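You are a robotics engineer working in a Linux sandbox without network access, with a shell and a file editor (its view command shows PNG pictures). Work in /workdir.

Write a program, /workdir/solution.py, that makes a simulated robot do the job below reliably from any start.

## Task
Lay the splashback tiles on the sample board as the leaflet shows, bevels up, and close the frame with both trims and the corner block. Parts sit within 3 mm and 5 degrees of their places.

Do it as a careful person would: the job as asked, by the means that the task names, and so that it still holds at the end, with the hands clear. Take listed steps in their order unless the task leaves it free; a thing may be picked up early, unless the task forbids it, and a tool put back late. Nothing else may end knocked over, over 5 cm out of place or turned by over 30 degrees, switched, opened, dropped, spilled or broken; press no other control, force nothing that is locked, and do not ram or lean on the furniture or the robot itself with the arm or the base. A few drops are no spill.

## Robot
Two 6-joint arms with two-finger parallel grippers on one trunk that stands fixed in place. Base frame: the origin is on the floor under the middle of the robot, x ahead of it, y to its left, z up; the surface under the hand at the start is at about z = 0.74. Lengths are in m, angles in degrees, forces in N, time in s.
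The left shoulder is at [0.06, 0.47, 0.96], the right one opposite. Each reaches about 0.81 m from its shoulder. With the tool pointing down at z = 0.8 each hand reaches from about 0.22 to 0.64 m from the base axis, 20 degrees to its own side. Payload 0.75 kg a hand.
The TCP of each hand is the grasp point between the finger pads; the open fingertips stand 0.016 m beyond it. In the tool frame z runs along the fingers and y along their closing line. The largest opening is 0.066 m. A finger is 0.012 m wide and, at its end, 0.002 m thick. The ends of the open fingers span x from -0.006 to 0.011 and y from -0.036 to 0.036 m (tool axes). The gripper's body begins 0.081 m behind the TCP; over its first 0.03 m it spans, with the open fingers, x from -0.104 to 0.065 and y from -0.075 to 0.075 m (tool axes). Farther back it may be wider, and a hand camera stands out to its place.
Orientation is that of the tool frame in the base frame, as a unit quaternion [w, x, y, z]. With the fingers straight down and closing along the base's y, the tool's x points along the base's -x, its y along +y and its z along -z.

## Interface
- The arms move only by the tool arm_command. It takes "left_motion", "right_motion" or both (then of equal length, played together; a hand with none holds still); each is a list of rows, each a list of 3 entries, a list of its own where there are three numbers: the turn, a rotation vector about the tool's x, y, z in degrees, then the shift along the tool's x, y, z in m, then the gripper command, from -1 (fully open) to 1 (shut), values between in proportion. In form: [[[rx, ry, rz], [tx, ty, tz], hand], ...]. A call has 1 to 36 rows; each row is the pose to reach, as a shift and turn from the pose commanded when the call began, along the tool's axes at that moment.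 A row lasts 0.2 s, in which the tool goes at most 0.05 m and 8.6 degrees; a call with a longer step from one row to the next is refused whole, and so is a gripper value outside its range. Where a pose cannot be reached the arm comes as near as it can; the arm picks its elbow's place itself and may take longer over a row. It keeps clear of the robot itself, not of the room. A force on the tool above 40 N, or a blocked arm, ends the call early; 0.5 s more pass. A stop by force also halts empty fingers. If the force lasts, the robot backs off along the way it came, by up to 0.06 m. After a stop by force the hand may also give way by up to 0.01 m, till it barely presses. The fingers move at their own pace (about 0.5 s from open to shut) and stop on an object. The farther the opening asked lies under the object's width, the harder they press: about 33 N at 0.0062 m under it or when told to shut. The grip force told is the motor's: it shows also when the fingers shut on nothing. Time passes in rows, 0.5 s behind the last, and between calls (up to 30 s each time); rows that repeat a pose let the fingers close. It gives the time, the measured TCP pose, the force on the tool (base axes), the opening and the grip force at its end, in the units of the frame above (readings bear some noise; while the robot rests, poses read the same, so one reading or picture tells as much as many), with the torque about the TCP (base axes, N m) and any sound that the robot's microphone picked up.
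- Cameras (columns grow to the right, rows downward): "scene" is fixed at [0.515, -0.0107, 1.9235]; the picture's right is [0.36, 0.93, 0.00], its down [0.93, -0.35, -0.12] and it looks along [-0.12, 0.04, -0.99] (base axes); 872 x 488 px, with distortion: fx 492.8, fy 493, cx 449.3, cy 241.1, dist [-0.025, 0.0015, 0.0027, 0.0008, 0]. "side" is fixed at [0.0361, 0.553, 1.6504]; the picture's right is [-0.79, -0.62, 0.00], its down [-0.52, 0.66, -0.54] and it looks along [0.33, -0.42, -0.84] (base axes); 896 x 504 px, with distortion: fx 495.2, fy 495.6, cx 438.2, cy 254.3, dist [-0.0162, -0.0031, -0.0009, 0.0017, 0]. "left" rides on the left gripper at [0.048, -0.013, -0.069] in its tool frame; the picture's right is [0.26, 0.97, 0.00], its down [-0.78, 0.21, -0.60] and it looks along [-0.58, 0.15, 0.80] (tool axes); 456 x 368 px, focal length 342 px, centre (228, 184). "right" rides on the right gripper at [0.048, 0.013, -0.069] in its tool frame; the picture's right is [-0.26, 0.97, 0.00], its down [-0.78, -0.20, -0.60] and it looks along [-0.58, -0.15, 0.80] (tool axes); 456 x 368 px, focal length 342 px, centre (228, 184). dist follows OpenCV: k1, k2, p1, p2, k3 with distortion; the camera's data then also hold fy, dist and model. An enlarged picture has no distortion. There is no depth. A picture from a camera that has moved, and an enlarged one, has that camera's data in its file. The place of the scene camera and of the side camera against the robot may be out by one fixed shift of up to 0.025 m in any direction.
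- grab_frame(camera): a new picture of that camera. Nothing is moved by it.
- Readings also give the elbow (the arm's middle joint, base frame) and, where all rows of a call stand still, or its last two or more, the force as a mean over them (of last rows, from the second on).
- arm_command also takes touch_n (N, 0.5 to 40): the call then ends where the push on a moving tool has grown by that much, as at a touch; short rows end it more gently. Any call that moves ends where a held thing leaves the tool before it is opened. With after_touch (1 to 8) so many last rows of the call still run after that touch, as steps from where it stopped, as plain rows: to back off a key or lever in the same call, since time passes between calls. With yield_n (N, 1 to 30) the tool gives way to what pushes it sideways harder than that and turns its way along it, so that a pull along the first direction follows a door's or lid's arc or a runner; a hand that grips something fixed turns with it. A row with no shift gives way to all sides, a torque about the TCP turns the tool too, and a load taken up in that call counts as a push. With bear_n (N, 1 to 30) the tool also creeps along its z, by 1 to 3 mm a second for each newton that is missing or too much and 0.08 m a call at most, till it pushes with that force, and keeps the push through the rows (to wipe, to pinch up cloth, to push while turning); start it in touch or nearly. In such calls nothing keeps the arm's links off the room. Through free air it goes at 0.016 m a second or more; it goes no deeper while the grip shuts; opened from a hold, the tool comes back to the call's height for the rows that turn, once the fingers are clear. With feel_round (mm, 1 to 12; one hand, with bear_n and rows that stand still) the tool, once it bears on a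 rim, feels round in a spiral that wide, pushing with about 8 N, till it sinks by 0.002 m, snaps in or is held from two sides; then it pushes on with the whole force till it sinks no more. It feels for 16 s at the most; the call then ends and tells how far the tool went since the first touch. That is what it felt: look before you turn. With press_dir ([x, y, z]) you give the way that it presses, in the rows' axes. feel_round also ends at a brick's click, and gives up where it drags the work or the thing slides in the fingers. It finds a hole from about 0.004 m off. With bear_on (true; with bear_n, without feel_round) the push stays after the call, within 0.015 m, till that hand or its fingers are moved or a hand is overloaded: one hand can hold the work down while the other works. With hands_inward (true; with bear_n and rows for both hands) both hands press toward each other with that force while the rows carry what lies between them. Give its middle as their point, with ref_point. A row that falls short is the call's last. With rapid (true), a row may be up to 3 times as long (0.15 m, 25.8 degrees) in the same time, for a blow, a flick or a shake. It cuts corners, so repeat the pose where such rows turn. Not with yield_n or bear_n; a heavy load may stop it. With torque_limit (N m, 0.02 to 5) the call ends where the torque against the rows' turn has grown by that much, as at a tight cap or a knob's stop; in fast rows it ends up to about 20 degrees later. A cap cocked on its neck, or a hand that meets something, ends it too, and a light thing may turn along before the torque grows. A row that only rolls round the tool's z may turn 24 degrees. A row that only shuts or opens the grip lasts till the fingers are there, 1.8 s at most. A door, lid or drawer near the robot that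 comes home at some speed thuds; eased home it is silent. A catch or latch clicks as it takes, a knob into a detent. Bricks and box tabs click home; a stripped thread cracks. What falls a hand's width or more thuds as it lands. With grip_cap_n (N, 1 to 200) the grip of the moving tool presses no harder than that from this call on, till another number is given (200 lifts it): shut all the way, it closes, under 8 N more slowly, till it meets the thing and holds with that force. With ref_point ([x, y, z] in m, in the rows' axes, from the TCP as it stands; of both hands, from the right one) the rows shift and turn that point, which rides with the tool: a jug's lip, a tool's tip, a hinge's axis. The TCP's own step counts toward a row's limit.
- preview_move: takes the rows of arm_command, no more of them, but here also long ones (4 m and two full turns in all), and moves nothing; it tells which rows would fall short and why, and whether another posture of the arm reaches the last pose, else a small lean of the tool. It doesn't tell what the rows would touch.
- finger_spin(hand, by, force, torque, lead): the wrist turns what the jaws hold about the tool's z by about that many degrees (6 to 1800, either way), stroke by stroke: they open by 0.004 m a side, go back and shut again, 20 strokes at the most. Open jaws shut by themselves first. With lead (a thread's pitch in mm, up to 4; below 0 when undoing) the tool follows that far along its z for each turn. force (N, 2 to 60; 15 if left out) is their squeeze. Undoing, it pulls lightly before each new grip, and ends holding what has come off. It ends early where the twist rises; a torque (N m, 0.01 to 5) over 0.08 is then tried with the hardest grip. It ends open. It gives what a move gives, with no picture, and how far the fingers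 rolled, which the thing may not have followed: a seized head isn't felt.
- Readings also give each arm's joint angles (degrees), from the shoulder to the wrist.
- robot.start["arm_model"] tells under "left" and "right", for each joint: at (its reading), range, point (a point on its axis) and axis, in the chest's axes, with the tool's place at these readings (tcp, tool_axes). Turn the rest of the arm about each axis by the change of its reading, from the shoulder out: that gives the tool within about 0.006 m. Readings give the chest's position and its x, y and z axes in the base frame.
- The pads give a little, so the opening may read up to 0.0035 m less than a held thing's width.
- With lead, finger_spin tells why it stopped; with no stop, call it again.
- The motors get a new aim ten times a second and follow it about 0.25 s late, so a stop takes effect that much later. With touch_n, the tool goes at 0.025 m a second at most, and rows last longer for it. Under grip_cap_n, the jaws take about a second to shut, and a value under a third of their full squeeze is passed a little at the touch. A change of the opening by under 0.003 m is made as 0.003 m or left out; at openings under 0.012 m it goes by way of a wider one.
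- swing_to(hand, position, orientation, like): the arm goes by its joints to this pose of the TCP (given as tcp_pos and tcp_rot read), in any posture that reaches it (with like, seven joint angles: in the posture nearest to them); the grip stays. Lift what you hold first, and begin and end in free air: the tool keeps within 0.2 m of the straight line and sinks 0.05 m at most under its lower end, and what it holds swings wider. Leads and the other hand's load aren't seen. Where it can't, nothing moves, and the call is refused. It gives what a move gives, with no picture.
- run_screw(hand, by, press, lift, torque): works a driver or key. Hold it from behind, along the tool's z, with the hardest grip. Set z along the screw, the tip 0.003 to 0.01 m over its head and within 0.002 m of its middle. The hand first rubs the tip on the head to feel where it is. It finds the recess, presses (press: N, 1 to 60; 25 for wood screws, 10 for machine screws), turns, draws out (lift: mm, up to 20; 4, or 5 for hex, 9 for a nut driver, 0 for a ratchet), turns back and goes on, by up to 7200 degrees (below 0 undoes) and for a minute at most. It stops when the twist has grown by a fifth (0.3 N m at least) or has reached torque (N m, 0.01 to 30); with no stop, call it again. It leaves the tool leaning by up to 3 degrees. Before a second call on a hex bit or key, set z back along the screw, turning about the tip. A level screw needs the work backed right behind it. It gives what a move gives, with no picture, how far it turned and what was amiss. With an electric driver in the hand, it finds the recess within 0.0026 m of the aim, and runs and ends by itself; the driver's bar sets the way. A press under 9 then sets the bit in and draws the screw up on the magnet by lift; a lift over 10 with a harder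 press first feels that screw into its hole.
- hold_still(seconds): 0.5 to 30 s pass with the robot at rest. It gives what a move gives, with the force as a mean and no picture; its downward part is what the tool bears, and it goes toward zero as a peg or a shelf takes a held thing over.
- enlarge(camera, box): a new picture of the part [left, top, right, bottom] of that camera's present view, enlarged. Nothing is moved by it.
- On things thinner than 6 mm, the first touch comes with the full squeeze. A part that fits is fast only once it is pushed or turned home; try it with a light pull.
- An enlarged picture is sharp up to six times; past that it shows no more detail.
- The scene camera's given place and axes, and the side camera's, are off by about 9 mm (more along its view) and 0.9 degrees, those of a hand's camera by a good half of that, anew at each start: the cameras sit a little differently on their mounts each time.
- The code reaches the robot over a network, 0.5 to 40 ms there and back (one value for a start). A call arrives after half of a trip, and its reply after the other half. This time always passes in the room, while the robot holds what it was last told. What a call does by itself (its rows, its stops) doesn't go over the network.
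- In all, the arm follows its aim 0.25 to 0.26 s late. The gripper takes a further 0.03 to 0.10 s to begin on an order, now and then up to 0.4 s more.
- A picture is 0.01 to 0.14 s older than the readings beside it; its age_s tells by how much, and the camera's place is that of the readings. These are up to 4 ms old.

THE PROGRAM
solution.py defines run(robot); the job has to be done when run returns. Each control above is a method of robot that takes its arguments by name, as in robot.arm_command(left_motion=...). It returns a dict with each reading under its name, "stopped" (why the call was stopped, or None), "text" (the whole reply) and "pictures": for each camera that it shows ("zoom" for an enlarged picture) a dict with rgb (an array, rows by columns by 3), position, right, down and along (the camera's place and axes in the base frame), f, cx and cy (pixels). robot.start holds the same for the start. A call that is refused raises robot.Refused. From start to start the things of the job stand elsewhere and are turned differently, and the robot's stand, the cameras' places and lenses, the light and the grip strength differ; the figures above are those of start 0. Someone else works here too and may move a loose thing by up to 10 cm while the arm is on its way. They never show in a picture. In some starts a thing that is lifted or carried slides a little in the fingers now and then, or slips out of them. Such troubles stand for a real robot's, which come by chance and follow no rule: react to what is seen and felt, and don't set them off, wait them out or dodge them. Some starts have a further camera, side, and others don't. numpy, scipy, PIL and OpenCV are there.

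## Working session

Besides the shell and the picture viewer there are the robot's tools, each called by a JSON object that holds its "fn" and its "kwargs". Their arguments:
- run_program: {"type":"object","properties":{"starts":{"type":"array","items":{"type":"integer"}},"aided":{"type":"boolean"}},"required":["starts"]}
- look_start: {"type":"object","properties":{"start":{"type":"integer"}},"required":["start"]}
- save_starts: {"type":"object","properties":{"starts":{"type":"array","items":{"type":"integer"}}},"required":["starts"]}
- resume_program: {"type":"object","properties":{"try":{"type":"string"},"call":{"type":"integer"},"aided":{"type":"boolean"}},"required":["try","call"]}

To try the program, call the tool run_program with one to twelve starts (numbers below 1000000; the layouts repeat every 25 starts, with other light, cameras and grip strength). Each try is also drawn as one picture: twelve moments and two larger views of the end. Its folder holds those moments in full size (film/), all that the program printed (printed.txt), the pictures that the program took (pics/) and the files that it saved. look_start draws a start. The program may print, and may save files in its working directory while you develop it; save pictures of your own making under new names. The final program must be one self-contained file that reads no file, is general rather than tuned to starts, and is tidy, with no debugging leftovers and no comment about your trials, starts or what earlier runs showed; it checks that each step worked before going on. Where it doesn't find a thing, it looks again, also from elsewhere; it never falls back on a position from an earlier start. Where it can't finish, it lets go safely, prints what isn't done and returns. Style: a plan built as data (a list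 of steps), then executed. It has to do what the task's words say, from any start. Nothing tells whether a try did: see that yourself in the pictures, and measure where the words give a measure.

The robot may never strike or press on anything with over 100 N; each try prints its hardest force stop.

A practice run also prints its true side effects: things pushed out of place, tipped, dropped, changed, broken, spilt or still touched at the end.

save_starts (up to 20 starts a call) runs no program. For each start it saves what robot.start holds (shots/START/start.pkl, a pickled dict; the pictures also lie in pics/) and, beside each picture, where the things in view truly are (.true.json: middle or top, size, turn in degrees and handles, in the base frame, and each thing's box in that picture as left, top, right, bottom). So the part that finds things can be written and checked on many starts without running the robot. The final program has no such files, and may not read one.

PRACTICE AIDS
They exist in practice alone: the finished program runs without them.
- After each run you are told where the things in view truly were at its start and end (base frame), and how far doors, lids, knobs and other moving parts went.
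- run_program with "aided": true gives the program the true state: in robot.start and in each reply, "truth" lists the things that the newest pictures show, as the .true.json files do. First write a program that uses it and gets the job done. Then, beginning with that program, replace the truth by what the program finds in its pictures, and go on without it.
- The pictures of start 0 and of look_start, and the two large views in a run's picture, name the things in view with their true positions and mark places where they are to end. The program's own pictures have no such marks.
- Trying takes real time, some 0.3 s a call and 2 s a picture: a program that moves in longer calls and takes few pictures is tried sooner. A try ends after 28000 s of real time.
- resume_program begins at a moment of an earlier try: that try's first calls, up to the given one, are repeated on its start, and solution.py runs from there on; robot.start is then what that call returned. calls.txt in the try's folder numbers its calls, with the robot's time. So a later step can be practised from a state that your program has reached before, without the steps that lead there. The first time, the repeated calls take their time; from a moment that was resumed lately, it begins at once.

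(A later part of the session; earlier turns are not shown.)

```bash
cd /workdir && cat src/a_base.py src/b_shapes.py src/c_fit.py
```

```text
"""Lays the splashback sample: four rows of tiles, then the corner block and both trims."""
import itertools
from dataclasses import dataclass
from functools import cached_property

import cv2
import numpy as np
from scipy.linalg import block_diag
from scipy.spatial.transform import Rotation

MM = 1e-3
DEG = np.pi / 180
TABLE_Z = 0.74
UP = np.array([0.0, 0.0, 1.0])


# ---------------------------------------------------------------- geometry

def turn(vector):
    return cv2.Rodrigues(np.asarray(vector, float))[0]


def turn_vector(rotation):
    return Rotation.from_matrix(rotation).as_rotvec()


def rot_x(a):
    c, s = np.cos(a), np.sin(a)
    return np.array([[1, 0, 0], [0, c, -s], [0, s, c]])


def rot_y(a):
    c, s = np.cos(a), np.sin(a)
    return np.array([[c, 0, s], [0, 1, 0], [-s, 0, c]])


def rot_z(a):
    c, s = np.cos(a), np.sin(a)
    return np.array([[c, -s, 0], [s, c, 0], [0, 0, 1]])


def frame(rotation=None, place=(0, 0, 0)):
    pose = np.eye(4)
    if rotation is not None:
        pose[:3, :3] = rotation
    pose[:3, 3] = place
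    return pose


def flat(x, y, z, yaw=0.0):
    return frame(rot_z(yaw), (x, y, z))


def inverse(pose):
    return frame(pose[:3, :3].T, -pose[:3, :3].T @ pose[:3, 3])


def apply(pose, points):
    return np.asarray(points) @ pose[:3, :3].T + pose[:3, 3]


def shifted(pose, shift):
    return frame(pose[:3, :3], pose[:3, 3] + shift)


def nudged(pose, step):
    """The pose moved by step: a shift, then a turn about its own origin, both in outer axes."""
    return frame(turn(step[3:]) @ pose[:3, :3], pose[:3, 3] + step[:3])


def difference(pose, origin):
    """The step that nudges origin to pose."""
    return np.r_[pose[:3, 3] - origin[:3, 3], turn_vector(pose[:3, :3] @ origin[:3, :3].T)]


def yaw_of(pose):
    return np.arctan2(pose[1, 0], pose[0, 0])


def wrap(angle, period=2 * np.pi):
    return (angle + period / 2) % period - period / 2


def unit(vector):
    return vector / (np.linalg.norm(vector, axis=-1, keepdims=True) + 1e-12)


def heading(angle):
    return np.array([np.cos(angle), np.sin(angle), 0.0])


def spread(shift, height, tilt, yaw):
    """Standard deviations of a step, from millimetres and degrees."""
    return np.array([shift * MM, shift * MM, height * MM, tilt * DEG, tilt * DEG, yaw * DEG])


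# ---------------------------------------------------------------- the things of the job

# Tints as log(red / green), log(green / blue) under white light.
TINTS = {"wood": (0.20, 0.36), "neutral": (0.0, -0.02), "green": (-0.75, 0.30),
         "blue": (-0.28, -0.22), "oak": (0.34, 0.37), "brass": (0.20, 0.75)}


class Prism:
    """An upright convex solid whose top edge may be bevelled; stations line its sides."""

    def __init__(self, corners, bottom, top, tint, bevel=(0.0, 0.0), pitch=3 * MM):
        corners = np.asarray(corners, float)
        sides = np.roll(corners, -1, 0) - corners
        width, drop = bevel
        self.corners, self.bottom, self.top, self.tint = corners, bottom, top, tint
        normals, offsets = [UP, -UP], [top, -bottom]
        points, along, outward = [], [], []
        for corner, side in zip(corners, sides):
            length = np.linalg.norm(side)
            tangent = np.r_[side / length, 0.0]
            out = np.cross(tangent, UP)
            start = np.r_[corner, 0.0]
            normals.append(out)
            offsets.append(out @ start)
            if width:
                slope = unit(out * drop + UP * width)
                normals.append(slope)
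                offsets.append(slope @ (start + UP * (top - drop)))
            margin = min(length / 2, max(width, 1.5 * MM))
            for t in np.linspace(margin, length - margin, 1 + int((length - 2 * margin) / pitch)):
                foot = start + tangent * t
                crease = foot - out * width + UP * top if width else np.full(3, np.nan)
                points.append([foot + UP * bottom, foot + UP * (top - drop), crease])
                along.append(tangent)
                outward.append(out)
        self.normals, self.offsets = np.array(normals), np.array(offsets)
        self.points, self.along, self.outward = map(np.array, (points, along, outward))
        self.middle = np.r_[corners.mean(0), (bottom + top) / 2]
        self.radius = np.linalg.norm(np.r_[corners[0], top] - self.middle)

    def depth(self, points):
        """How far each point lies inside; negative outside."""
        return (self.offsets - points @ self.normals.T).min(-1)


def rectangle(x, y, length, width):
    return np.array([(-1, -1), (1, -1), (1, 1), (-1, 1)]) * (length / 2, width / 2) + (x, y)


def circle(x, y, radius, sides=8):
    angles = (np.arange(sides) + 0.5) * 2 * np.pi / sides
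    return np.c_[np.cos(angles), np.sin(angles)] * radius / np.cos(np.pi / sides) + (x, y)


@dataclass(eq=False)
class Shape:
    """A thing's solids in its own frame: origin under its middle, x along its length."""
    solids: list
    size: tuple
    holes: tuple = ()

    @property
    def period(self):
        return np.pi if self.size[0] > 1.5 * self.size[1] else np.pi / 2

    @property
    def turns(self):
        return [flat(0, 0, 0, yaw) for yaw in np.arange(0, 6.2, self.period)]

    @property
    def corners(self):
        return np.c_[self.solids[0].corners, np.zeros(4)]

    @cached_property
    def sole(self):
        """Points all over its underside, closer together than a pin is wide."""
        xs, ys = (np.linspace(-side / 2, side / 2, int(side / (4 * MM)) + 2) for side in self.size[:2])
        return np.array(list(itertools.product(xs, ys, [4 * MM])))


def tile_shape(length, tint):
    size = (length, TILE_WIDTH, TILE_HEIGHT)
    return Shape([Prism(rectangle(0, 0, *size[:2]), 0, TILE_HEIGHT, tint, BEVEL)], size)


def trim_shape(length, width, tint, holes):
    solids = [Prism(rectangle(0, 0, length, width), 0, TRIM_HEIGHT, tint)]
    solids += [Prism(circle(x, 0, HOLE_RADIUS), TRIM_HEIGHT, TRIM_HEIGHT + 0.05 * MM, "hole")
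               for x in holes]
    return Shape(solids, (length, width, TRIM_HEIGHT), holes)


def board_shape():
    """Origin: on the table under the inner corner of the two fixed trims; x away, y left."""
    w, top = TRIM_WIDTH, SLAB + 13.1 * MM

    def box(near, far, right, left):
        return np.array([(near, right), (far, right), (far, left), (near, left)]) * MM

    solids = [Prism(box(-216.9, 15.9, -315.5, 15.9), 0, SLAB, "blue"),
              Prism(box(0.2, 15.8, -313.4, 15.8), SLAB, top, "oak"),
              Prism(box(-214.6, -0.8, 0.2, 15.8), SLAB, top, "oak")]
    solids += [Prism(circle(x, y, PIN_RADIUS), SLAB, SLAB + PIN_HEIGHT, "brass", PIN_TIP)
               for x, y in PINS]
    solids += [Prism(circle(x, y, SCREW_RADIUS), top, top + 0.5 * MM, "neutral") for x, y in SCREWS]
    return Shape(solids, (DEPTH + 2 * w, SPAN + 2 * w, top))


TILE_LENGTH, TILE_WIDTH, TILE_HEIGHT = 98.6 * MM, 49.15 * MM, 9.5 * MM
BEVEL = (6 * MM, 2.3 * MM)
TRIM_WIDTH, TRIM_HEIGHT, HOLE_RADIUS = 16 * MM, 13.4 * MM, 3.6 * MM
DEPTH, SPAN, SLAB = 199 * MM, 297.8 * MM, 11.6 * MM
PIN_RADIUS, PIN_HEIGHT, PIN_TIP = 2.9 * MM, 12 * MM, (1.3 * MM, 1.5 * MM)
LONG_HOLE, SHORT_HOLE = 110 * MM, 70 * MM
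SCREW_RADIUS = 4 * MM
NEAR_LINE, RIGHT_LINE = -DEPTH - TRIM_WIDTH / 2, -SPAN - TRIM_WIDTH / 2
PINS = [(NEAR_LINE, RIGHT_LINE)] + [(NEAR_LINE, -SPAN / 2 + s * LONG_HOLE) for s in (-1, 1)] \
    + [(-DEPTH / 2 + s * SHORT_HOLE, RIGHT_LINE) for s in (-1, 1)]
SCREWS = np.array([(8, 8), (8, -148.9), (8, -297.8), (-199, 8)]) * MM
SHAPES = {"black tile": tile_shape(TILE_LENGTH, "neutral"),
          "grey tile": tile_shape(TILE_LENGTH, "neutral"),
          "green tile": tile_shape(TILE_LENGTH, "green"),
          "half tile": tile_shape(TILE_WIDTH, "neutral"),
          "long trim": trim_shape(296.5 * MM, TRIM_WIDTH, "oak", (-LONG_HOLE, LONG_HOLE)),
          "short trim": trim_shape(197.4 * MM, TRIM_WIDTH, "oak", (-SHORT_HOLE, SHORT_HOLE)),
          "corner block": trim_shape(15.5 * MM, 15.5 * MM, "brass", (0.0,)),
          "board": board_shape()}


@dataclass(eq=False)
class Thing:
    kind: str
    pose: np.ndarray

    @property
    def shape(self):
        return SHAPES[self.kind]

    @property
    def place(self):
        return self.pose[:3, 3]


# ---------------------------------------------------------------- fitting models to pictures

class View:
    """An undistorted picture; masks are convex pixel outlines of whatever hides the work."""

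    def __init__(self, picture):
        self.rgb = picture["rgb"].astype(np.float32)
        self.f, self.centre = picture["f"], np.array([picture["cx"], picture["cy"]]) - 0.5
        axes = np.array([picture[name] for name in ("right", "down", "along")], float).T
        self.given = frame(Rotation.from_matrix(axes).as_matrix(), picture["position"])
        self.clear = np.ones(self.rgb.shape[:2], np.uint8)

    def project(self, camera, points):
        local = (points - camera[:3, 3]) @ camera[:3, :3]
        return self.centre + self.f * local[..., :2] / np.maximum(local[..., 2:], 1e-3)

    def rays(self, camera, pixels):
        local = np.c_[(pixels - self.centre) / self.f, np.ones(len(pixels))]
        return unit(local @ camera[:3, :3].T)

    def hide(self, camera, points):
        outline = cv2.convexHull(np.clip(self.project(camera, points), -2e4, 2e4).astype(np.int32))
        cv2.fillConvexPoly(self.clear, outline, 0)

    def sample(self, pixels, image=None):
        """Values of the image at pixels (rows by columns by 2); zero outside it."""
        image = self.rgb if image is None else image
        return cv2.remap(image, pixels.astype(np.float32), None, cv2.INTER_LINEAR)

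    def shows(self, pixels):
        if pixels.size == 0:
            return np.zeros(pixels.shape[:-1], bool)
        pixels = np.nan_to_num(pixels, nan=-9.0)
        return self.sample(pixels.reshape(-1, 1, 2), self.clear).reshape(pixels.shape[:-1]) > 0


def tint_of(rgb):
    logs = np.log(rgb + 6.0)
    return logs[..., :2] - logs[..., 1:]


def cast(eye, rays, things, inset=0.0):
    """Distance to the first solid along each ray, and that solid's tint."""
    distance = np.full(len(rays), np.inf)
    tints = np.tile(TINTS["wood"], (len(rays), 1))
    for thing in things:
        origin = (eye - thing.place) @ thing.pose[:3, :3]
        local = rays @ thing.pose[:3, :3]
        for solid in thing.shape.solids:
            if solid.tint == "hole":
                continue
            to_middle = solid.middle - origin
            near = np.flatnonzero(to_middle @ to_middle - (local @ to_middle) ** 2 < solid.radius ** 2)
            rate = local[near] @ solid.normals.T
            at = (solid.offsets - inset - solid.normals @ origin) / np.where(rate == 0, 1e-12, rate)
            enter = np.where(rate < 0, at, -np.inf).max(1)
            leave = np.where(rate >= 0, at, np.inf).min(1)
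            hit = (enter < leave) & (enter > 0) & (enter < distance[near])
            distance[near[hit]] = enter[hit]
            tints[near[hit]] = TINTS[solid.tint]
    return distance, tints


@dataclass
class Edges:
    """Model points, each with the pixel and the normal of the picture edge found for it."""
    view: View
    owner: np.ndarray
    end: np.ndarray
    local: np.ndarray
    pixel: np.ndarray
    normal: np.ndarray
    weight: np.ndarray


def find_edges(view, camera, things, reach):
    """Seeks every visible side of the things within reach pixels of where it is expected.

    A side shows up to three parallel lines (foot, shoulder, top of the bevel), which are sought
    together, and only where the tint changes across them as the model says it should.
    """
    solids = [(i, thing, solid) for i, thing in enumerate(things) for solid in thing.shape.solids]
    owner = np.concatenate([np.full(len(s.points), i) for i, _, s in solids])
    end = np.concatenate([np.abs(s.outward[:, 0]) > 0.5 for _, _, s in solids])
    local = np.concatenate([s.points for _, _, s in solids])
    points = np.concatenate([apply(t.pose, s.points) for _, t, s in solids])
    along = np.concatenate([s.along @ t.pose[:3, :3].T for _, t, s in solids])
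    inside = np.concatenate([np.tile(TINTS.get(s.tint, (np.nan, np.nan)), (len(s.points), 1))
                             for _, _, s in solids])
    eye = camera[:3, 3]
    pixels = view.project(camera, points)
    keep = view.shows(pixels[:, 1]) & ((points[:, 1] - eye) @ camera[:3, 2] > 0.03)
    owner, end, local, points, along, inside, pixels = (
        a[keep] for a in (owner, end, local, points, along, inside, pixels))
    rays = np.nan_to_num(points - eye).reshape(-1, 3)
    first, _ = cast(eye, unit(rays), things, 0.3 * MM)
    seen = (first > np.linalg.norm(rays, axis=1)).reshape(-1, 3) & ~np.isnan(points[..., 0])
    keep = seen[:, 1]
    owner, end, local, points, along, inside, pixels, seen = (
        a[keep] for a in (owner, end, local, points, along, inside, pixels, seen))
    pixel = pixels[:, 1]
    if len(pixel) == 0:
        return Edges(view, owner, end, local[:, 1], pixel, pixel, np.zeros(0))
    tangent = unit(view.project(camera, points[:, 1] + along * MM) - pixel)
    normal = np.c_[-tangent[:, 1], tangent[:, 0]]
    lines = np.where(seen, np.nan_to_num(((pixels - pixel[:, None]) * normal[:, None]).sum(-1)), 0)
    seen &= np.abs(lines) < 30
    lines = np.where(seen, lines, 0)
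    outer = np.maximum(lines[:, 0], 0) + 2.5
    _, outside = cast(eye, view.rays(camera, pixel + normal * outer[:, None]), things)

    pad = int(np.abs(lines).max()) + 6
    steps = np.arange(-reach - pad, reach + pad + 0.1, 0.5)
    track = pixel[:, None] + normal[:, None] * steps[None, :, None]
    profile = sum(view.sample(track + t * tangent[:, None]) for t in (-1.5, -0.5, 0.5, 1.5)) / 4
    free = view.sample(track, view.clear.astype(np.float32))
    slope = np.zeros(track.shape[:2], np.float32)
    slope[:, 2:-2] = np.linalg.norm(profile[:, 4:] - profile[:, :-4], axis=-1)
    slope = cv2.GaussianBlur(slope, (5, 1), 1.0) / (profile.mean((1, 2))[:, None] + 30)
    strength = np.sqrt(slope + 0.02) - np.sqrt(0.02)
    shifts = np.arange(-reach, reach + 0.1, 0.5)
    rows = np.tile(np.arange(len(pixel))[:, None], (1, len(shifts)))

    def at(image, offset):
        return view.sample(np.dstack([(shifts + offset[:, None] - steps[0]) * 2, rows]), image)

    score = sum(at(strength, lines[:, k]) * seen[:, k:k + 1] for k in range(3))
    within, beyond = at(profile, np.full(len(pixel), -2.0)), at(profile, outer)
    step = np.nan_to_num(outside - inside)
    size = np.linalg.norm(step, axis=1)[:, None]
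    change = tint_of(beyond) - tint_of(within)
    share = (change * step[:, None]).sum(-1) / (size ** 2 + 1e-9)
    agreement = np.where(size > 0.1, np.clip((share - 0.15) / 0.4, 0, 1), 0.5)
    darker = np.log((beyond.sum(-1) + 20) / (within.sum(-1) + 20))
    agreement = np.where(np.isnan(inside[:, :1]), np.clip(darker / 0.4, 0, 1), agreement)
    score *= agreement * (at(free, np.full(len(pixel), -3.0)) > 0.99) * (at(free, outer + 1) > 0.99)
    best = np.argmax(score * np.exp(-0.5 * (shifts / reach) ** 2), 1)
    index = np.arange(len(best))
    left, peak, right = (score[index, np.clip(best + k, 0, len(shifts) - 1)] for k in (-1, 0, 1))
    fine = 0.5 * (left - right) / np.minimum(left - 2 * peak + right, -1e-6)
    shift = shifts[best] + 0.5 * np.clip(fine, -1, 1)
    weight = np.clip((peak - 0.08) / 0.3, 0, 1) * (best > 0) * (best < len(shifts) - 1)
    return Edges(view, owner, end, local[:, 1], pixel + normal * shift[:, None], normal, weight)


@dataclass
class Fit:
    """For each thing, the stations in sight and those that lie on an edge: [long sides, ends]."""
    camera: np.ndarray
    covariance: np.ndarray
    stations: dict
    matched: dict

    def share(self, *things):
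        """The part of the things' visible outlines that lies on edges of the picture."""
        return sum(self.matched[t].sum() for t in things) / max(sum(self.stations[t].sum() for t in things), 1)

    def confirms(self, thing, least=10):
        stations, matched = self.stations[thing], self.matched[thing]
        return matched.sum() >= least and self.share(thing) > 0.6 and (matched >= 0.5 * stations - 1).all()

    def refutes(self, thing):
        return self.stations[thing].sum() >= 20 and self.share(thing) < 0.35


def fit(views, camera, covariance, things, doubts, reaches=(8, 4, 2), start=None):
    """Adjusts the camera, and the things that have a doubt (in their own axes), to the views' edges."""
    free = [thing for thing in things if thing in doubts]
    priors = [camera] + [thing.pose for thing in free]
    axes = [block_diag(t.pose[:3, :3], t.pose[:3, :3]) / doubts[t] for t in free]
    information = block_diag(np.linalg.inv(covariance), *(a @ a.T for a in axes))
    column = np.array([6 + 6 * free.index(t) if t in free else -1 for t in things])
    camera = camera if start is None else start
    for reach in reaches:
        found = [find_edges(view, camera, things, reach) for view in views]
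        for scale in (reach, reach / 2, reach / 3, reach / 3):
            now = [camera] + [thing.pose for thing in free]
            matrix = information.copy()
            pull = -information @ np.concatenate([difference(a, b) for a, b in zip(now, priors)])
            poses = np.array([thing.pose for thing in things])
            stations, matched = np.zeros((2, len(things), 2))
            for edges in found:
                view, owner = edges.view, edges.owner
                arm = np.einsum("nij,nj->ni", poses[owner, :3, :3], edges.local)
                points = arm + poses[owner, :3, 3]
                seen = (points - camera[:3, 3]) @ camera[:3, :3]
                miss = ((view.project(camera, points) - edges.pixel) * edges.normal).sum(1)
                rate = np.c_[edges.normal, -(edges.normal * seen[:, :2]).sum(1) / seen[:, 2]]
                rate = rate * view.f / seen[:, 2:] @ camera[:3, :3].T
                jacobian = np.zeros((len(miss), len(pull)))
                jacobian[:, :6] = -np.c_[rate, np.cross(points - camera[:3, 3], rate)]
                moving = np.flatnonzero(column[owner] >= 0)
                jacobian[moving[:, None], column[owner[moving], None] + np.arange(6)] = \
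                    np.c_[rate, np.cross(arm, rate)][moving]
                weight = edges.weight / (1 + (miss / scale) ** 2) ** 2 / max(scale, 1.0) ** 2
                matrix += jacobian.T @ (jacobian * weight[:, None])
                pull -= jacobian.T @ (weight * miss)
                side = (owner, edges.end.astype(int))
                np.add.at(stations, side, 1)
                np.add.at(matched, side, (edges.weight > 0.15) & (np.abs(miss) < 1.2))
            step = np.linalg.solve(matrix, pull).reshape(-1, 6)
            camera = nudged(camera, step[0])
            for thing, own in zip(free, step[1:]):
                thing.pose = nudged(thing.pose, own)
    return Fit(camera, np.linalg.inv(matrix)[:6, :6], dict(zip(things, stations)), dict(zip(things, matched)))


def align_roughly(view, camera, things, step=5, margin=14):
    """The camera, turned so that the tints of the model lie best on those of the picture."""
    height, width = (n // step for n in view.clear.shape)
    columns, rows = (np.arange(-margin, n + margin) * step + (step - 1) / 2 for n in (width, height))
    pixels = np.dstack(np.meshgrid(columns, rows))
    _, tints = cast(camera[:3, 3], view.rays(camera, pixels.reshape(-1, 2)), things)
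    model = cv2.GaussianBlur(np.float32(tints.reshape(pixels.shape)), (0, 0), 1.0)
    inner = pixels[margin:-margin, margin:-margin]
    seen = tint_of(view.sample(inner, cv2.blur(view.rgb, (step, step))))
    score = cv2.matchTemplate(model, seen, cv2.TM_CCOEFF_NORMED, mask=np.float32(view.shows(inner)))
    row, column = np.unravel_index(np.argmax(np.nan_to_num(score, nan=-1, posinf=-1, neginf=-1)), score.shape)
    right, down = (np.array([column, row]) - margin) * step / view.f * 0.9
    return camera @ frame(turn([-down, right, 0]))
```

```bash
cd /workdir && cat src/d1_find.py src/d2_room.py src/e_fingers.py src/f_kin.py
```

```text
# ---------------------------------------------------------------- finding things on the table

CELL, MAP_Z = 2 * MM, TABLE_Z + 9 * MM


class TableMap:
    """The views laid flat on the table: rows run along x, columns along y."""

    def __init__(self, views, camera, low, high):
        self.low = np.array(low, float)
        xs, ys = (np.arange(a, b, CELL / 2) + CELL / 4 for a, b in zip(low, high))
        xs, ys = xs[:len(xs) // 2 * 2], ys[:len(ys) // 2 * 2]
        grid = np.dstack(np.meshgrid(xs, ys, indexing="ij") + (np.full((len(xs), len(ys)), MAP_Z),))
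        rgb, known = np.zeros(grid.shape, np.float32), np.zeros(grid.shape[:2], np.float32)
        for view in sorted(views, key=lambda v: v.f):
            pixels = view.project(camera, grid)
            covered = view.sample(pixels, view.clear.astype(np.float32)) > 0.999
            rgb[covered], known[covered] = view.sample(pixels)[covered], 1
        self.rgb, known = (cv2.resize(a, None, fx=0.5, fy=0.5, interpolation=cv2.INTER_AREA) for a in (rgb, known))
        self.known = known > 0.99
        self.tint = tint_of(self.rgb)
        warm = self.known & (self.tint.sum(-1) > np.percentile(self.tint.sum(-1)[self.known], 50)) \
            & (self.tint[..., 0] > 0)
        self.tint += np.float32(TINTS["wood"]) - np.median(self.tint[warm], 0)

    def point(self, cell):
        return self.low + (np.array(cell) + 0.5) * CELL

    def cells(self, points):
        return (np.asarray(points)[..., :2] - self.low) / CELL - 0.5

    def likeness(self, tint):
        """1 where the map has this tint, 0 where it is wood or unknown."""
        red, yellow = np.moveaxis(self.tint - np.float32(TINTS["wood"]), -1, 0)
        value = {"neutral": np.minimum(-(red + yellow) / 0.3, (red + 0.42) / 0.1),
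                 "green": np.minimum((-red - 0.25) / 0.15, (yellow + 0.45) / 0.1),
                 "blue": np.minimum(-red / 0.3, (-yellow - 0.35) / 0.15),
                 "oak": (red - 0.3 * yellow) / 0.14,
                 "brass": (yellow - 1.5 * np.maximum(red, 0)) / 0.3}[tint]
        return np.clip(value, 0, 1) * self.known

    def search(self, tint, size, yaws, count=1):
        """The best places (score, x, y, yaw) of a rectangle of this tint, set off from around it."""
        likeness = self.likeness(tint).astype(np.float32)
        half = int(np.hypot(*size[:2]) / 2 / CELL) + 6
        offsets = np.dstack(np.mgrid[-half:half + 1, -half:half + 1]) * CELL
        best, best_yaw = np.full(likeness.shape, -1.0, np.float32), np.zeros(likeness.shape)
        for yaw in yaws:
            out = (np.abs(offsets @ rot_z(yaw)[:2, :2]) - np.array(size[:2]) / 2).max(-1)
            core, ring = out < -1 * MM, (out > 2 * MM) & (out < 8 * MM)
            score = cv2.filter2D(likeness, -1, np.float32(core / core.sum() - ring / ring.sum()),
                                 borderType=cv2.BORDER_REPLICATE)
            best_yaw[score > best] = yaw
            best = np.maximum(best, score)
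        places = []
        for _ in range(count):
            cell = np.unravel_index(np.argmax(best), best.shape)
            places.append((float(best[cell]), *self.point(cell), best_yaw[cell]))
            outline = rectangle(0, 0, *np.add(size[:2], size[1] * 0.8))
            self.paint(best, flat(*places[-1][1:3], 0, best_yaw[cell]), outline, -1)
        return places

    def paint(self, image, pose, outline, value):
        corners = apply(pose, np.c_[outline, np.zeros(len(outline))])
        cv2.fillConvexPoly(image, np.int32(np.round(self.cells(corners)[:, ::-1])), value)

    def blank(self, pose, solid):
        """Paints a solid that is accounted for as bare wood."""
        middle = solid.corners.mean(0)
        self.paint(self.tint, pose, solid.corners + np.sign(solid.corners - middle) * 2 * MM, TINTS["wood"])


# ---------------------------------------------------------------- the room, by the scene camera

WORK_AREA = np.array([(0.17, -0.72), (0.95, 0.68)])
SCENE_FOCUS = 1500
STOCK = {"black tile": 5, "grey tile": 4, "green tile": 1, "half tile": 4,
         "long trim": 1, "short trim": 1, "corner block": 1}
SHEET_WIDTH, SHEET_HEIGHT, SHEET_LEAN, STAND_DEPTH = 0.42, 0.302, 30 * DEG, 0.195
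SHEET_UP = np.array([np.sin(SHEET_LEAN), 0, np.cos(SHEET_LEAN)])
LYING = spread(6, 0.01, 0.01, 4)
KNOWN = np.diag(spread(0.01, 0.01, 0.001, 0.001) ** 2)


class Trouble(Exception):
    """Something is not as planned; the room has to be looked at again."""


def near_misses(pose, shape):
    """The pose, and others near it from which a fit may begin."""
    swing = min(25 * DEG, 8 * MM / shape.size[0])
    return [pose @ flat(along * MM, across * MM, 0, turned * swing) for along, across, turned
            in ((0, 0, 0), (0, 0, 1), (0, 0, -1), (0, -4, 0), (0, 4, 0), (-6, 0, 0), (6, 0, 0))]


def sheet_outline(margin):
    """Points round the leaflet's sheet, in the frame of the middle of its foot."""
    corners = rectangle(SHEET_HEIGHT / 2, 0, SHEET_HEIGHT + 2 * margin, SHEET_WIDTH + 2 * margin)
    points = np.vstack([np.linspace(a, b, 30, False) for a, b in zip(corners, np.roll(corners, -1, 0))])
    return points[:, :1] * SHEET_UP + points[:, 1:] * (0, 1, 0) + 4 * MM * UP


def find_leaflet(table, eye, board):
    """The pose of the leaflet that stands behind the board, by the outline of its paper."""
    paper = cv2.blur(np.float32(table.likeness("neutral")), (3, 3))
    feet = np.array([(x, y, 0) for x in np.arange(15, 130, 3) for y in np.arange(-300, 0, 4)]) * MM
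    feet, best = apply(board.pose, feet), (-np.inf, None)
    for yaw in yaw_of(board.pose) + np.arange(-16, 17, 1.5) * DEG:
        rays = feet[:, None] + np.vstack([sheet_outline(-5 * MM), sheet_outline(5 * MM)]) @ rot_z(yaw).T - eye
        cells = np.float32(table.cells(eye + rays * (MAP_Z - eye[2]) / rays[..., 2:])[..., ::-1])
        inner, outer = np.split(cv2.remap(paper, cells, None, cv2.INTER_NEAREST), 2, 1)
        known = np.split(cv2.remap(np.uint8(table.known), cells, None, cv2.INTER_NEAREST), 2, 1)[1]
        score = ((inner - outer) * known).sum(1)
        best = max(best, (score.max(), flat(*feet[np.argmax(score)], yaw)), key=lambda pair: pair[0])
    return best[1]


def lightness(views, camera, tile):
    """Brightness of a tile's faces against its surroundings; gloss only ever adds, so the darker ones count."""
    x, y = np.array(tile.shape.size[:2]) / 2 - BEVEL[0] / 2
    line, z = np.linspace(-0.8, 0.8, 12), TILE_HEIGHT - BEVEL[1] / 2
    faces = [[(t * x, s * y, z) for t in line] for s in (-1, 1)] + [[(s * x, t * y, z) for t in line] for s in (-1, 1)]
    faces.append([(t * x * 0.8, t * y * 0.8, TILE_HEIGHT) for t in line])
    view = max(views, key=lambda v: v.shows(v.project(camera, apply(tile.pose, faces))).sum())
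    pixels = view.project(camera, apply(tile.pose, faces))
    shades = sorted(np.median(face[shown]) for face, shown in zip(view.sample(pixels).mean(-1), view.shows(pixels))
                    if shown.any())
    around = view.rgb[::4, ::4].reshape(-1, 3)
    wood = around[np.abs(tint_of(around) - TINTS["wood"]).max(1) < 0.15]
    return shades[len(shades) // 4] / np.median(wood.mean(1))


class Room:
    """The board, the leaflet and the parts, as far as they have been seen."""

    def __init__(self, robot):
        self.robot, self.whole = robot, View(robot.start["pictures"]["scene"])
        self.camera = self.whole.given
        self.board = self.leaflet = self.front = None
        self.parts, self.stale = [], True

    @property
    def things(self):
        return [self.board] + self.parts

    def mask(self, view, camera):
        foot = np.array([(x, y, 0) for x in (0, STAND_DEPTH) for y in (-SHEET_WIDTH / 2, SHEET_WIDTH / 2)])
        points = apply(self.leaflet, np.vstack([sheet_outline(4 * MM), foot]))
        ahead = points[(points - camera[:3, 3]) @ camera[:3, 2] > 0.03]
        if len(ahead) > 2:
            view.hide(camera, ahead)

    def photograph(self, low, high, focus=SCENE_FOCUS):
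        """Enlarged views from the scene camera that together show this part of the table."""
        size = np.array(self.whole.clear.shape[::-1])
        box = size * max(self.whole.f / focus, 1 / 6)
        grid = [(x, y, TABLE_Z) for x in np.linspace(low[0], high[0], 30) for y in np.linspace(low[1], high[1], 50)]
        pixels = self.whole.project(self.camera, np.array(grid))
        pixels = np.clip(pixels[((pixels > -10) & (pixels < size + 10)).all(1)], 0, size)
        first, last = pixels.min(0), pixels.max(0) - box
        counts = np.ceil(np.maximum(last - first, 0) / (0.9 * box)).astype(int) + 1
        lines = [np.linspace(a, b, n) if n > 1 else [(a + b) / 2] for a, b, n in zip(first, last, counts)]
        views = []
        for corner in np.clip(list(itertools.product(*lines)), 0, size - box):
            if (np.abs(pixels - corner - box / 2) < 0.45 * box).all(1).any():
                reply = self.robot.enlarge(camera="scene", box=[int(v) for v in (*corner, *(corner + box))])
                views.append(View(reply["pictures"]["zoom"]))
        return views

    def find_board(self, views):
        table = TableMap(views, self.camera, *WORK_AREA)
        size = np.array([DEPTH, SPAN]) + TRIM_WIDTH
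        _, x, y, yaw = table.search("blue", size, np.arange(-10, 11, 2) * DEG)[0]
        board = Thing("board", flat(x, y, TABLE_Z, yaw) @ flat(*size / 2, 0))
        found = fit(views, self.camera, np.diag(spread(10, 20, 1, 1) ** 2), [board], {board: LYING}, (10, 6, 3, 2, 2))
        if not found.confirms(board):
            raise Trouble("the board is not seen")
        self.board, self.camera = board, found.camera
        self.leaflet = find_leaflet(TableMap(views, self.camera, WORK_AREA[0], WORK_AREA[1] + (0.2, 0)),
                                    self.camera[:3, 3], board)

    def support(self, point):
        """The height of the table, or of the slab, under a point."""
        on_slab = self.board.shape.solids[0].depth(np.r_[apply(inverse(self.board.pose), point)[:2], SLAB / 2]) > 0
        return TABLE_Z + SLAB * on_slab

    def rests(self, part):
        """Whether the part lies flat on the table or the slab."""
        return np.abs(apply(part.pose, part.shape.corners)[:, 2] - self.support(part.place)).max() < 2.5 * MM

    @property
    def ceiling(self):
        """The height above which the hand and its load may travel."""
        return TABLE_Z + SLAB + TRIM_HEIGHT + 14 * MM

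    def headroom(self, points):
        """How far the points stay from the leaflet."""
        local = apply(inverse(self.leaflet), points)
        return np.max([-local @ rot_y(SHEET_LEAN)[:, 0], np.abs(local[:, 1]) - SHEET_WIDTH / 2,
                       local[:, 2] - SHEET_HEIGHT * SHEET_UP[2]], 0).min() - 6 * MM

    def clearance(self, points, level, skip=None):
        """How far the points stay from all that rises above this level."""
        gap = self.headroom(points) if points[:, 2].min() > level - 1.5 * MM else -np.inf
        points = points[points[:, 2] < level + 50 * MM]
        middle = points.mean(0)
        radius = np.linalg.norm(points - middle, axis=1).max() + 15 * MM
        for thing in self.things:
            origin = (middle - thing.place) @ thing.pose[:3, :3]
            for solid in thing.shape.solids if thing is not skip else ():
                if thing.place[2] + solid.top > level + 2 * MM \
                        and np.linalg.norm(origin - solid.middle) < radius + solid.radius:
                    gap = min(gap, -solid.depth((points - thing.place) @ thing.pose[:3, :3]).max())
        return gap

    def examine(self, views, camera, kind, start):
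        """The part of this kind that lies about here, if the pictures bear it out."""
        views = [v for v in views if v.shows(v.project(camera, apply(start, SHAPES[kind].corners))).any()]
        others = [t for t in self.things if np.linalg.norm(t.place - start[:3, 3]) < 0.25 or t is self.board]
        results = []
        for pose in near_misses(start, SHAPES[kind]) if views else ():
            part = Thing(kind, pose)
            found = fit(views, camera, KNOWN, others + [part], {part: LYING}, (6, 3, 2))
            if found.confirms(part):
                results.append((found.share(part), part))
            if found.share(part) > 0.9 or found.share(part) < 0.25 and not results:
                break
        if not results:
            return None
        part = max(results, key=lambda pair: pair[0])[1]
        if kind == "grey tile" and lightness(views, camera, part) < 0.87:
            part.kind = "black tile"
        return part

    def missing(self, *kinds):
        return sum(STOCK[kind] for kind in kinds) - sum(part.kind in kinds for part in self.parts)

    def search(self, views, camera):
        """Adds the parts that are missing and can be seen."""
        table = TableMap(views, camera, *WORK_AREA)
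        for solid in self.board.shape.solids[1:3]:
            table.blank(self.board.pose, solid)
        for kinds in (("grey tile", "black tile"), ("green tile",), ("half tile",),
                      ("long trim",), ("short trim",), ("corner block",)):
            if not self.missing(*kinds):
                continue
            for part in self.parts:
                table.blank(part.pose, part.shape.solids[0])
            shape = SHAPES[kinds[0]]
            yaws = np.arange(0, shape.period, min(10 * DEG, 8 * MM / shape.size[0]))
            for score, x, y, yaw in table.search(shape.solids[0].tint, shape.size, yaws, self.missing(*kinds) + 8):
                if score > 0.3 and self.missing(*kinds):
                    start = flat(x, y, self.support(np.array([x, y, 0])), yaw)
                    self.parts += filter(None, [self.examine(views, camera, kinds[0], start)])

    def refine(self, part, covers):
        """Improves a held trim's place from a close view; covers are clouds of points that hide it."""
        corners = apply(part.pose, part.shape.corners)
        views = self.photograph(corners.min(0) - 0.015, corners.max(0) + 0.015, 1.4 * SCENE_FOCUS)
        for view, cover in itertools.product(views, covers):
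            view.hide(self.camera, cover)
        twin = Thing(part.kind, part.pose)
        others = [thing for thing in self.things if thing is not part]
        for shift in (0, -6, 6, -12, 12):
            twin.pose = part.pose @ flat(shift * MM, 0, 0)
            found = fit(views, self.camera, KNOWN, others + [twin], {twin: spread(4, 0.3, 0.1, 1)}, (8, 4, 2, 2))
            if found.confirms(twin) and found.matched[twin][1] >= 4:
                part.pose = twin.pose
                return

    def recheck(self, views):
        """Brings the parts that these views show up to date; drops those that are gone."""
        def shown(part):
            corners = apply(part.pose, part.shape.corners)
            return np.any([view.shows(view.project(self.camera, corners)) for view in views], 0).mean() > 0.7

        parts = list(filter(shown, self.parts))
        found = fit(views, self.camera, KNOWN, self.things, dict.fromkeys(parts, LYING), (5, 3, 2))
        for part in sorted(parts, key=found.share):
            if found.share(part) < 0.9:
                self.parts.remove(part)
                self.parts += filter(None, [self.examine(views, self.camera, part.kind, part.pose)])

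    def survey(self, points=None):
        """Looks at the table round these points, or at all of it, and seeks what is missing."""
        views = self.photograph(*WORK_AREA if points is None else (points.min(0), points.max(0)))
        first, count = self.board is None, len(self.parts)
        if first:
            self.find_board(views)
        for view in views:
            self.mask(view, self.camera)
        self.recheck(views)
        if self.missing(*STOCK):
            self.search(views, self.camera)
        self.stale = points is not None and (self.stale or len(self.parts) < count)
        if first:
            self.camera = fit(views, self.camera, np.diag(spread(1, 10, 0.7, 0.01) ** 2), self.things,
                              dict.fromkeys(self.things, LYING), (4, 2, 2)).camera
            self.front = min(apply(t.pose, t.shape.corners)[:, 0].min() for t in self.things)
        return views


# ---------------------------------------------------------------- the fingers in their camera

TIP = np.array([3.3, 0, 15.7]) * MM
# Outline of a finger as its camera sees it, as (x, y beyond its pad, z) in the tool frame.
FINGER_OUTLINE = np.array([(16.3, 19.7, -25), (8.2, 1.7, 15.7), (8.2, 0, 15.7),
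                           (-1.7, 0, 15.7), (-16.3, 4.1, -25)]) * MM
FINGER_BLADE = np.vstack([FINGER_OUTLINE, np.array([(15, 3, -25), (-16, 19, -25), (-24, 7, -48), (20, 30, -48)]) * MM])
FINGER_ROOT = np.array([(14, 1.4, -35), (-10, -2.7, -35), (-24, -2, -40), (14, 20, -35), (-24, 20, -40)]) * MM


def finger(points, sign, width):
    return (points + (0, width / 2, 0)) * (1, sign, 1)


def outline_stations(width):
    """Points along both fingers' outlines, their directions, and the side that faces outward."""
    points, along, signs = [], [], []
    for sign in (-1, 1):
        corners = finger(FINGER_OUTLINE, sign, width)
        for k, count in ((0, 14), (2, 10), (3, 14)):
            shares = np.linspace(0.12, 0.88, count)[:, None]
            points.append(corners[k] + shares * (corners[k + 1] - corners[k]))
            along.append(np.tile(unit(corners[k + 1] - corners[k]), (count, 1)))
            signs.append(np.full(count, sign))
    return np.concatenate(points), np.concatenate(along), np.concatenate(signs)


def outline_profile(view, mount, width, steps):
    """Brightness across the fingers' outlines, from inside to outside."""
    points, along, signs = outline_stations(width)
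    pixels = view.project(mount, points)
    tangent = unit(view.project(mount, points + along * MM) - pixels)
    normal = np.c_[-tangent[:, 1], tangent[:, 0]] * signs[:, None]
    track = pixels[:, None] + normal[:, None] * steps[None, :, None]
    brightness = sum(view.sample(track + t * tangent[:, None]) for t in (-1, 0, 1)).mean(-1) / 3
    return points, pixels, normal, brightness, view.shows(track).all(1)


def fit_mount(shots, nominal):
    """The camera's pose in the tool frame, from (view, opening) pairs, and the share that fits."""
    def contrast(mount):
        profiles = [outline_profile(view, mount, width, np.array([-5.0, 5.0])) for view, width in shots]
        return sum(np.clip(np.log((b[shown, 1] + 10) / (b[shown, 0] + 10)), -1, 1).sum()
                   for _, _, _, b, shown in profiles)

    offsets = itertools.product(np.arange(-12, 13, 2) * MM, np.arange(-12, 13, 2) * MM, (-8 * MM, 0, 8 * MM))
    mount = max((shifted(nominal, nominal[:3, :3] @ offset) for offset in offsets), key=contrast)
    information = np.diag(spread(5, 5, 0.5, 0.5) ** -2.0)
    for reach in (12, 8, 4, 3, 3):
        steps = np.arange(-reach - 1, reach + 1.1, 0.25)
        matrix, pull, fits = information.copy(), -information @ difference(mount, nominal), []
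        for view, width in shots:
            points, pixels, normal, brightness, shown = outline_profile(view, mount, width, steps)
            rise = cv2.GaussianBlur(brightness[:, 8:] - brightness[:, :-8], (7, 1), 1.5)
            dark = brightness[:, :1] + 15
            found = steps[4:-4][np.argmax(rise / (brightness[:, :-8] + 60), 1)]
            clear = shown & (rise.max(1) > 0.4 * dark[:, 0])
            jacobian = np.array([((view.project(nudged(mount, step), points) - pixels) * normal).sum(1) / 1e-5
                                 for step in np.eye(6) * 1e-5]).T
            weight = clear / (1 + (found / (reach / 2)) ** 2) ** 2
            matrix += jacobian.T @ (jacobian * weight[:, None])
            pull += jacobian.T @ (weight * found)
            fits.append(clear & (np.abs(found) < 1.2))
        mount = nudged(mount, np.linalg.solve(matrix, pull))
    return mount, np.mean(fits)


def hide_fingers(view, mount, width):
    margins = np.array(list(itertools.product((-1, 1), repeat=3))) * 0.7 * MM
    for sign, points in itertools.product((-1, 1), (FINGER_BLADE, FINGER_ROOT)):
        view.hide(mount, (finger(points, sign, width)[:, None] + margins).reshape(-1, 3))


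# ---------------------------------------------------------------- arm kinematics

UPPER_ARM, FOREARM, WRIST_TO_TCP = 0.30585, 0.3, 0.19973
TOOL_IN_WRIST = np.array([[0, 0, 1.0], [0, 1, 0], [-1, 0, 0]])
SHOULDERS = {"left": np.array([0.06, 0.47, 0.96]), "right": np.array([0.06, -0.47, 0.96])}


def chain(side, q):
    """Elbow, wrist and tool pose. Joints: azimuth, shoulder, elbow, roll, pitch, roll; zero is straight ahead."""
    rotation = rot_z(q[0]) @ rot_y(q[1])
    elbow = SHOULDERS[side] + rotation[:, 0] * UPPER_ARM
    rotation = rotation @ rot_y(q[2])
    wrist = elbow + rotation[:, 0] * FOREARM
    rotation = rotation @ rot_x(q[3]) @ rot_y(q[4]) @ rot_x(q[5])
    return elbow, wrist, frame(rotation @ TOOL_IN_WRIST, wrist + rotation[:, 0] * WRIST_TO_TCP)


def forward(side, q):
    return chain(side, q)[2]


def joints_for(side, pose):
    """Elbow-up joint angles; beyond reach the elbow comes out as zero."""
    wrist = pose[:3, 3] - WRIST_TO_TCP * pose[:3, 2] - SHOULDERS[side]
    bend = np.arccos(np.clip((wrist @ wrist - UPPER_ARM ** 2 - FOREARM ** 2) / (2 * UPPER_ARM * FOREARM), -1, 1))
    lift = -np.arctan2(wrist[2], np.hypot(*wrist[:2])) \
        - np.arctan2(FOREARM * np.sin(bend), UPPER_ARM + FOREARM * np.cos(bend))
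    azimuth = np.arctan2(wrist[1], wrist[0])
    m = (rot_z(azimuth) @ rot_y(lift + bend)).T @ pose[:3, :3] @ TOOL_IN_WRIST.T
    return np.array([azimuth, lift, bend, np.arctan2(m[1, 0], -m[2, 0]),
                     np.arccos(np.clip(m[0, 0], -1, 1)), np.arctan2(m[0, 1], m[0, 2])])


def camera_mount(side):
    """Where the hand's camera is said to sit in the tool frame."""
    s = 1 if side == "right" else -1
    axes = np.array([(-0.2568 * s, 0.9665, 0), (-0.7751, -0.2061 * s, -0.5973), (-0.5773, -0.1533 * s, 0.802)])
    return frame(Rotation.from_matrix(axes.T).as_matrix(), (47.8 * MM, 12.7 * MM * s, -69.65 * MM))


def rates(function, values):
    """How the pose that the function gives changes with each of the values."""
    pose = function(values)
    return np.array([difference(function(values + step), pose) / 1e-6 for step in np.eye(len(values)) * 1e-6]).T


def friction_band(q):
    """Reading minus command of each joint: the middle of its range of rest, and half its width."""
    upper, fore = np.cos(q[1]), np.cos(q[1] + q[2])
    hand = fore * np.cos(q[4]) - np.sin(q[1] + q[2]) * np.sin(q[4]) * np.cos(q[3])
    elbow = 4.1 * fore + 0.9 * hand
    shoulder = 6.95 * upper + elbow
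    return (np.array([0, 0.137 * shoulder, 0.1 * elbow, 0, 0.4 * hand, 0]) * DEG,
            np.array([0.13, 0.1 * shoulder, 0.35, 0.14, 0.25, 0.2]) * DEG)
```

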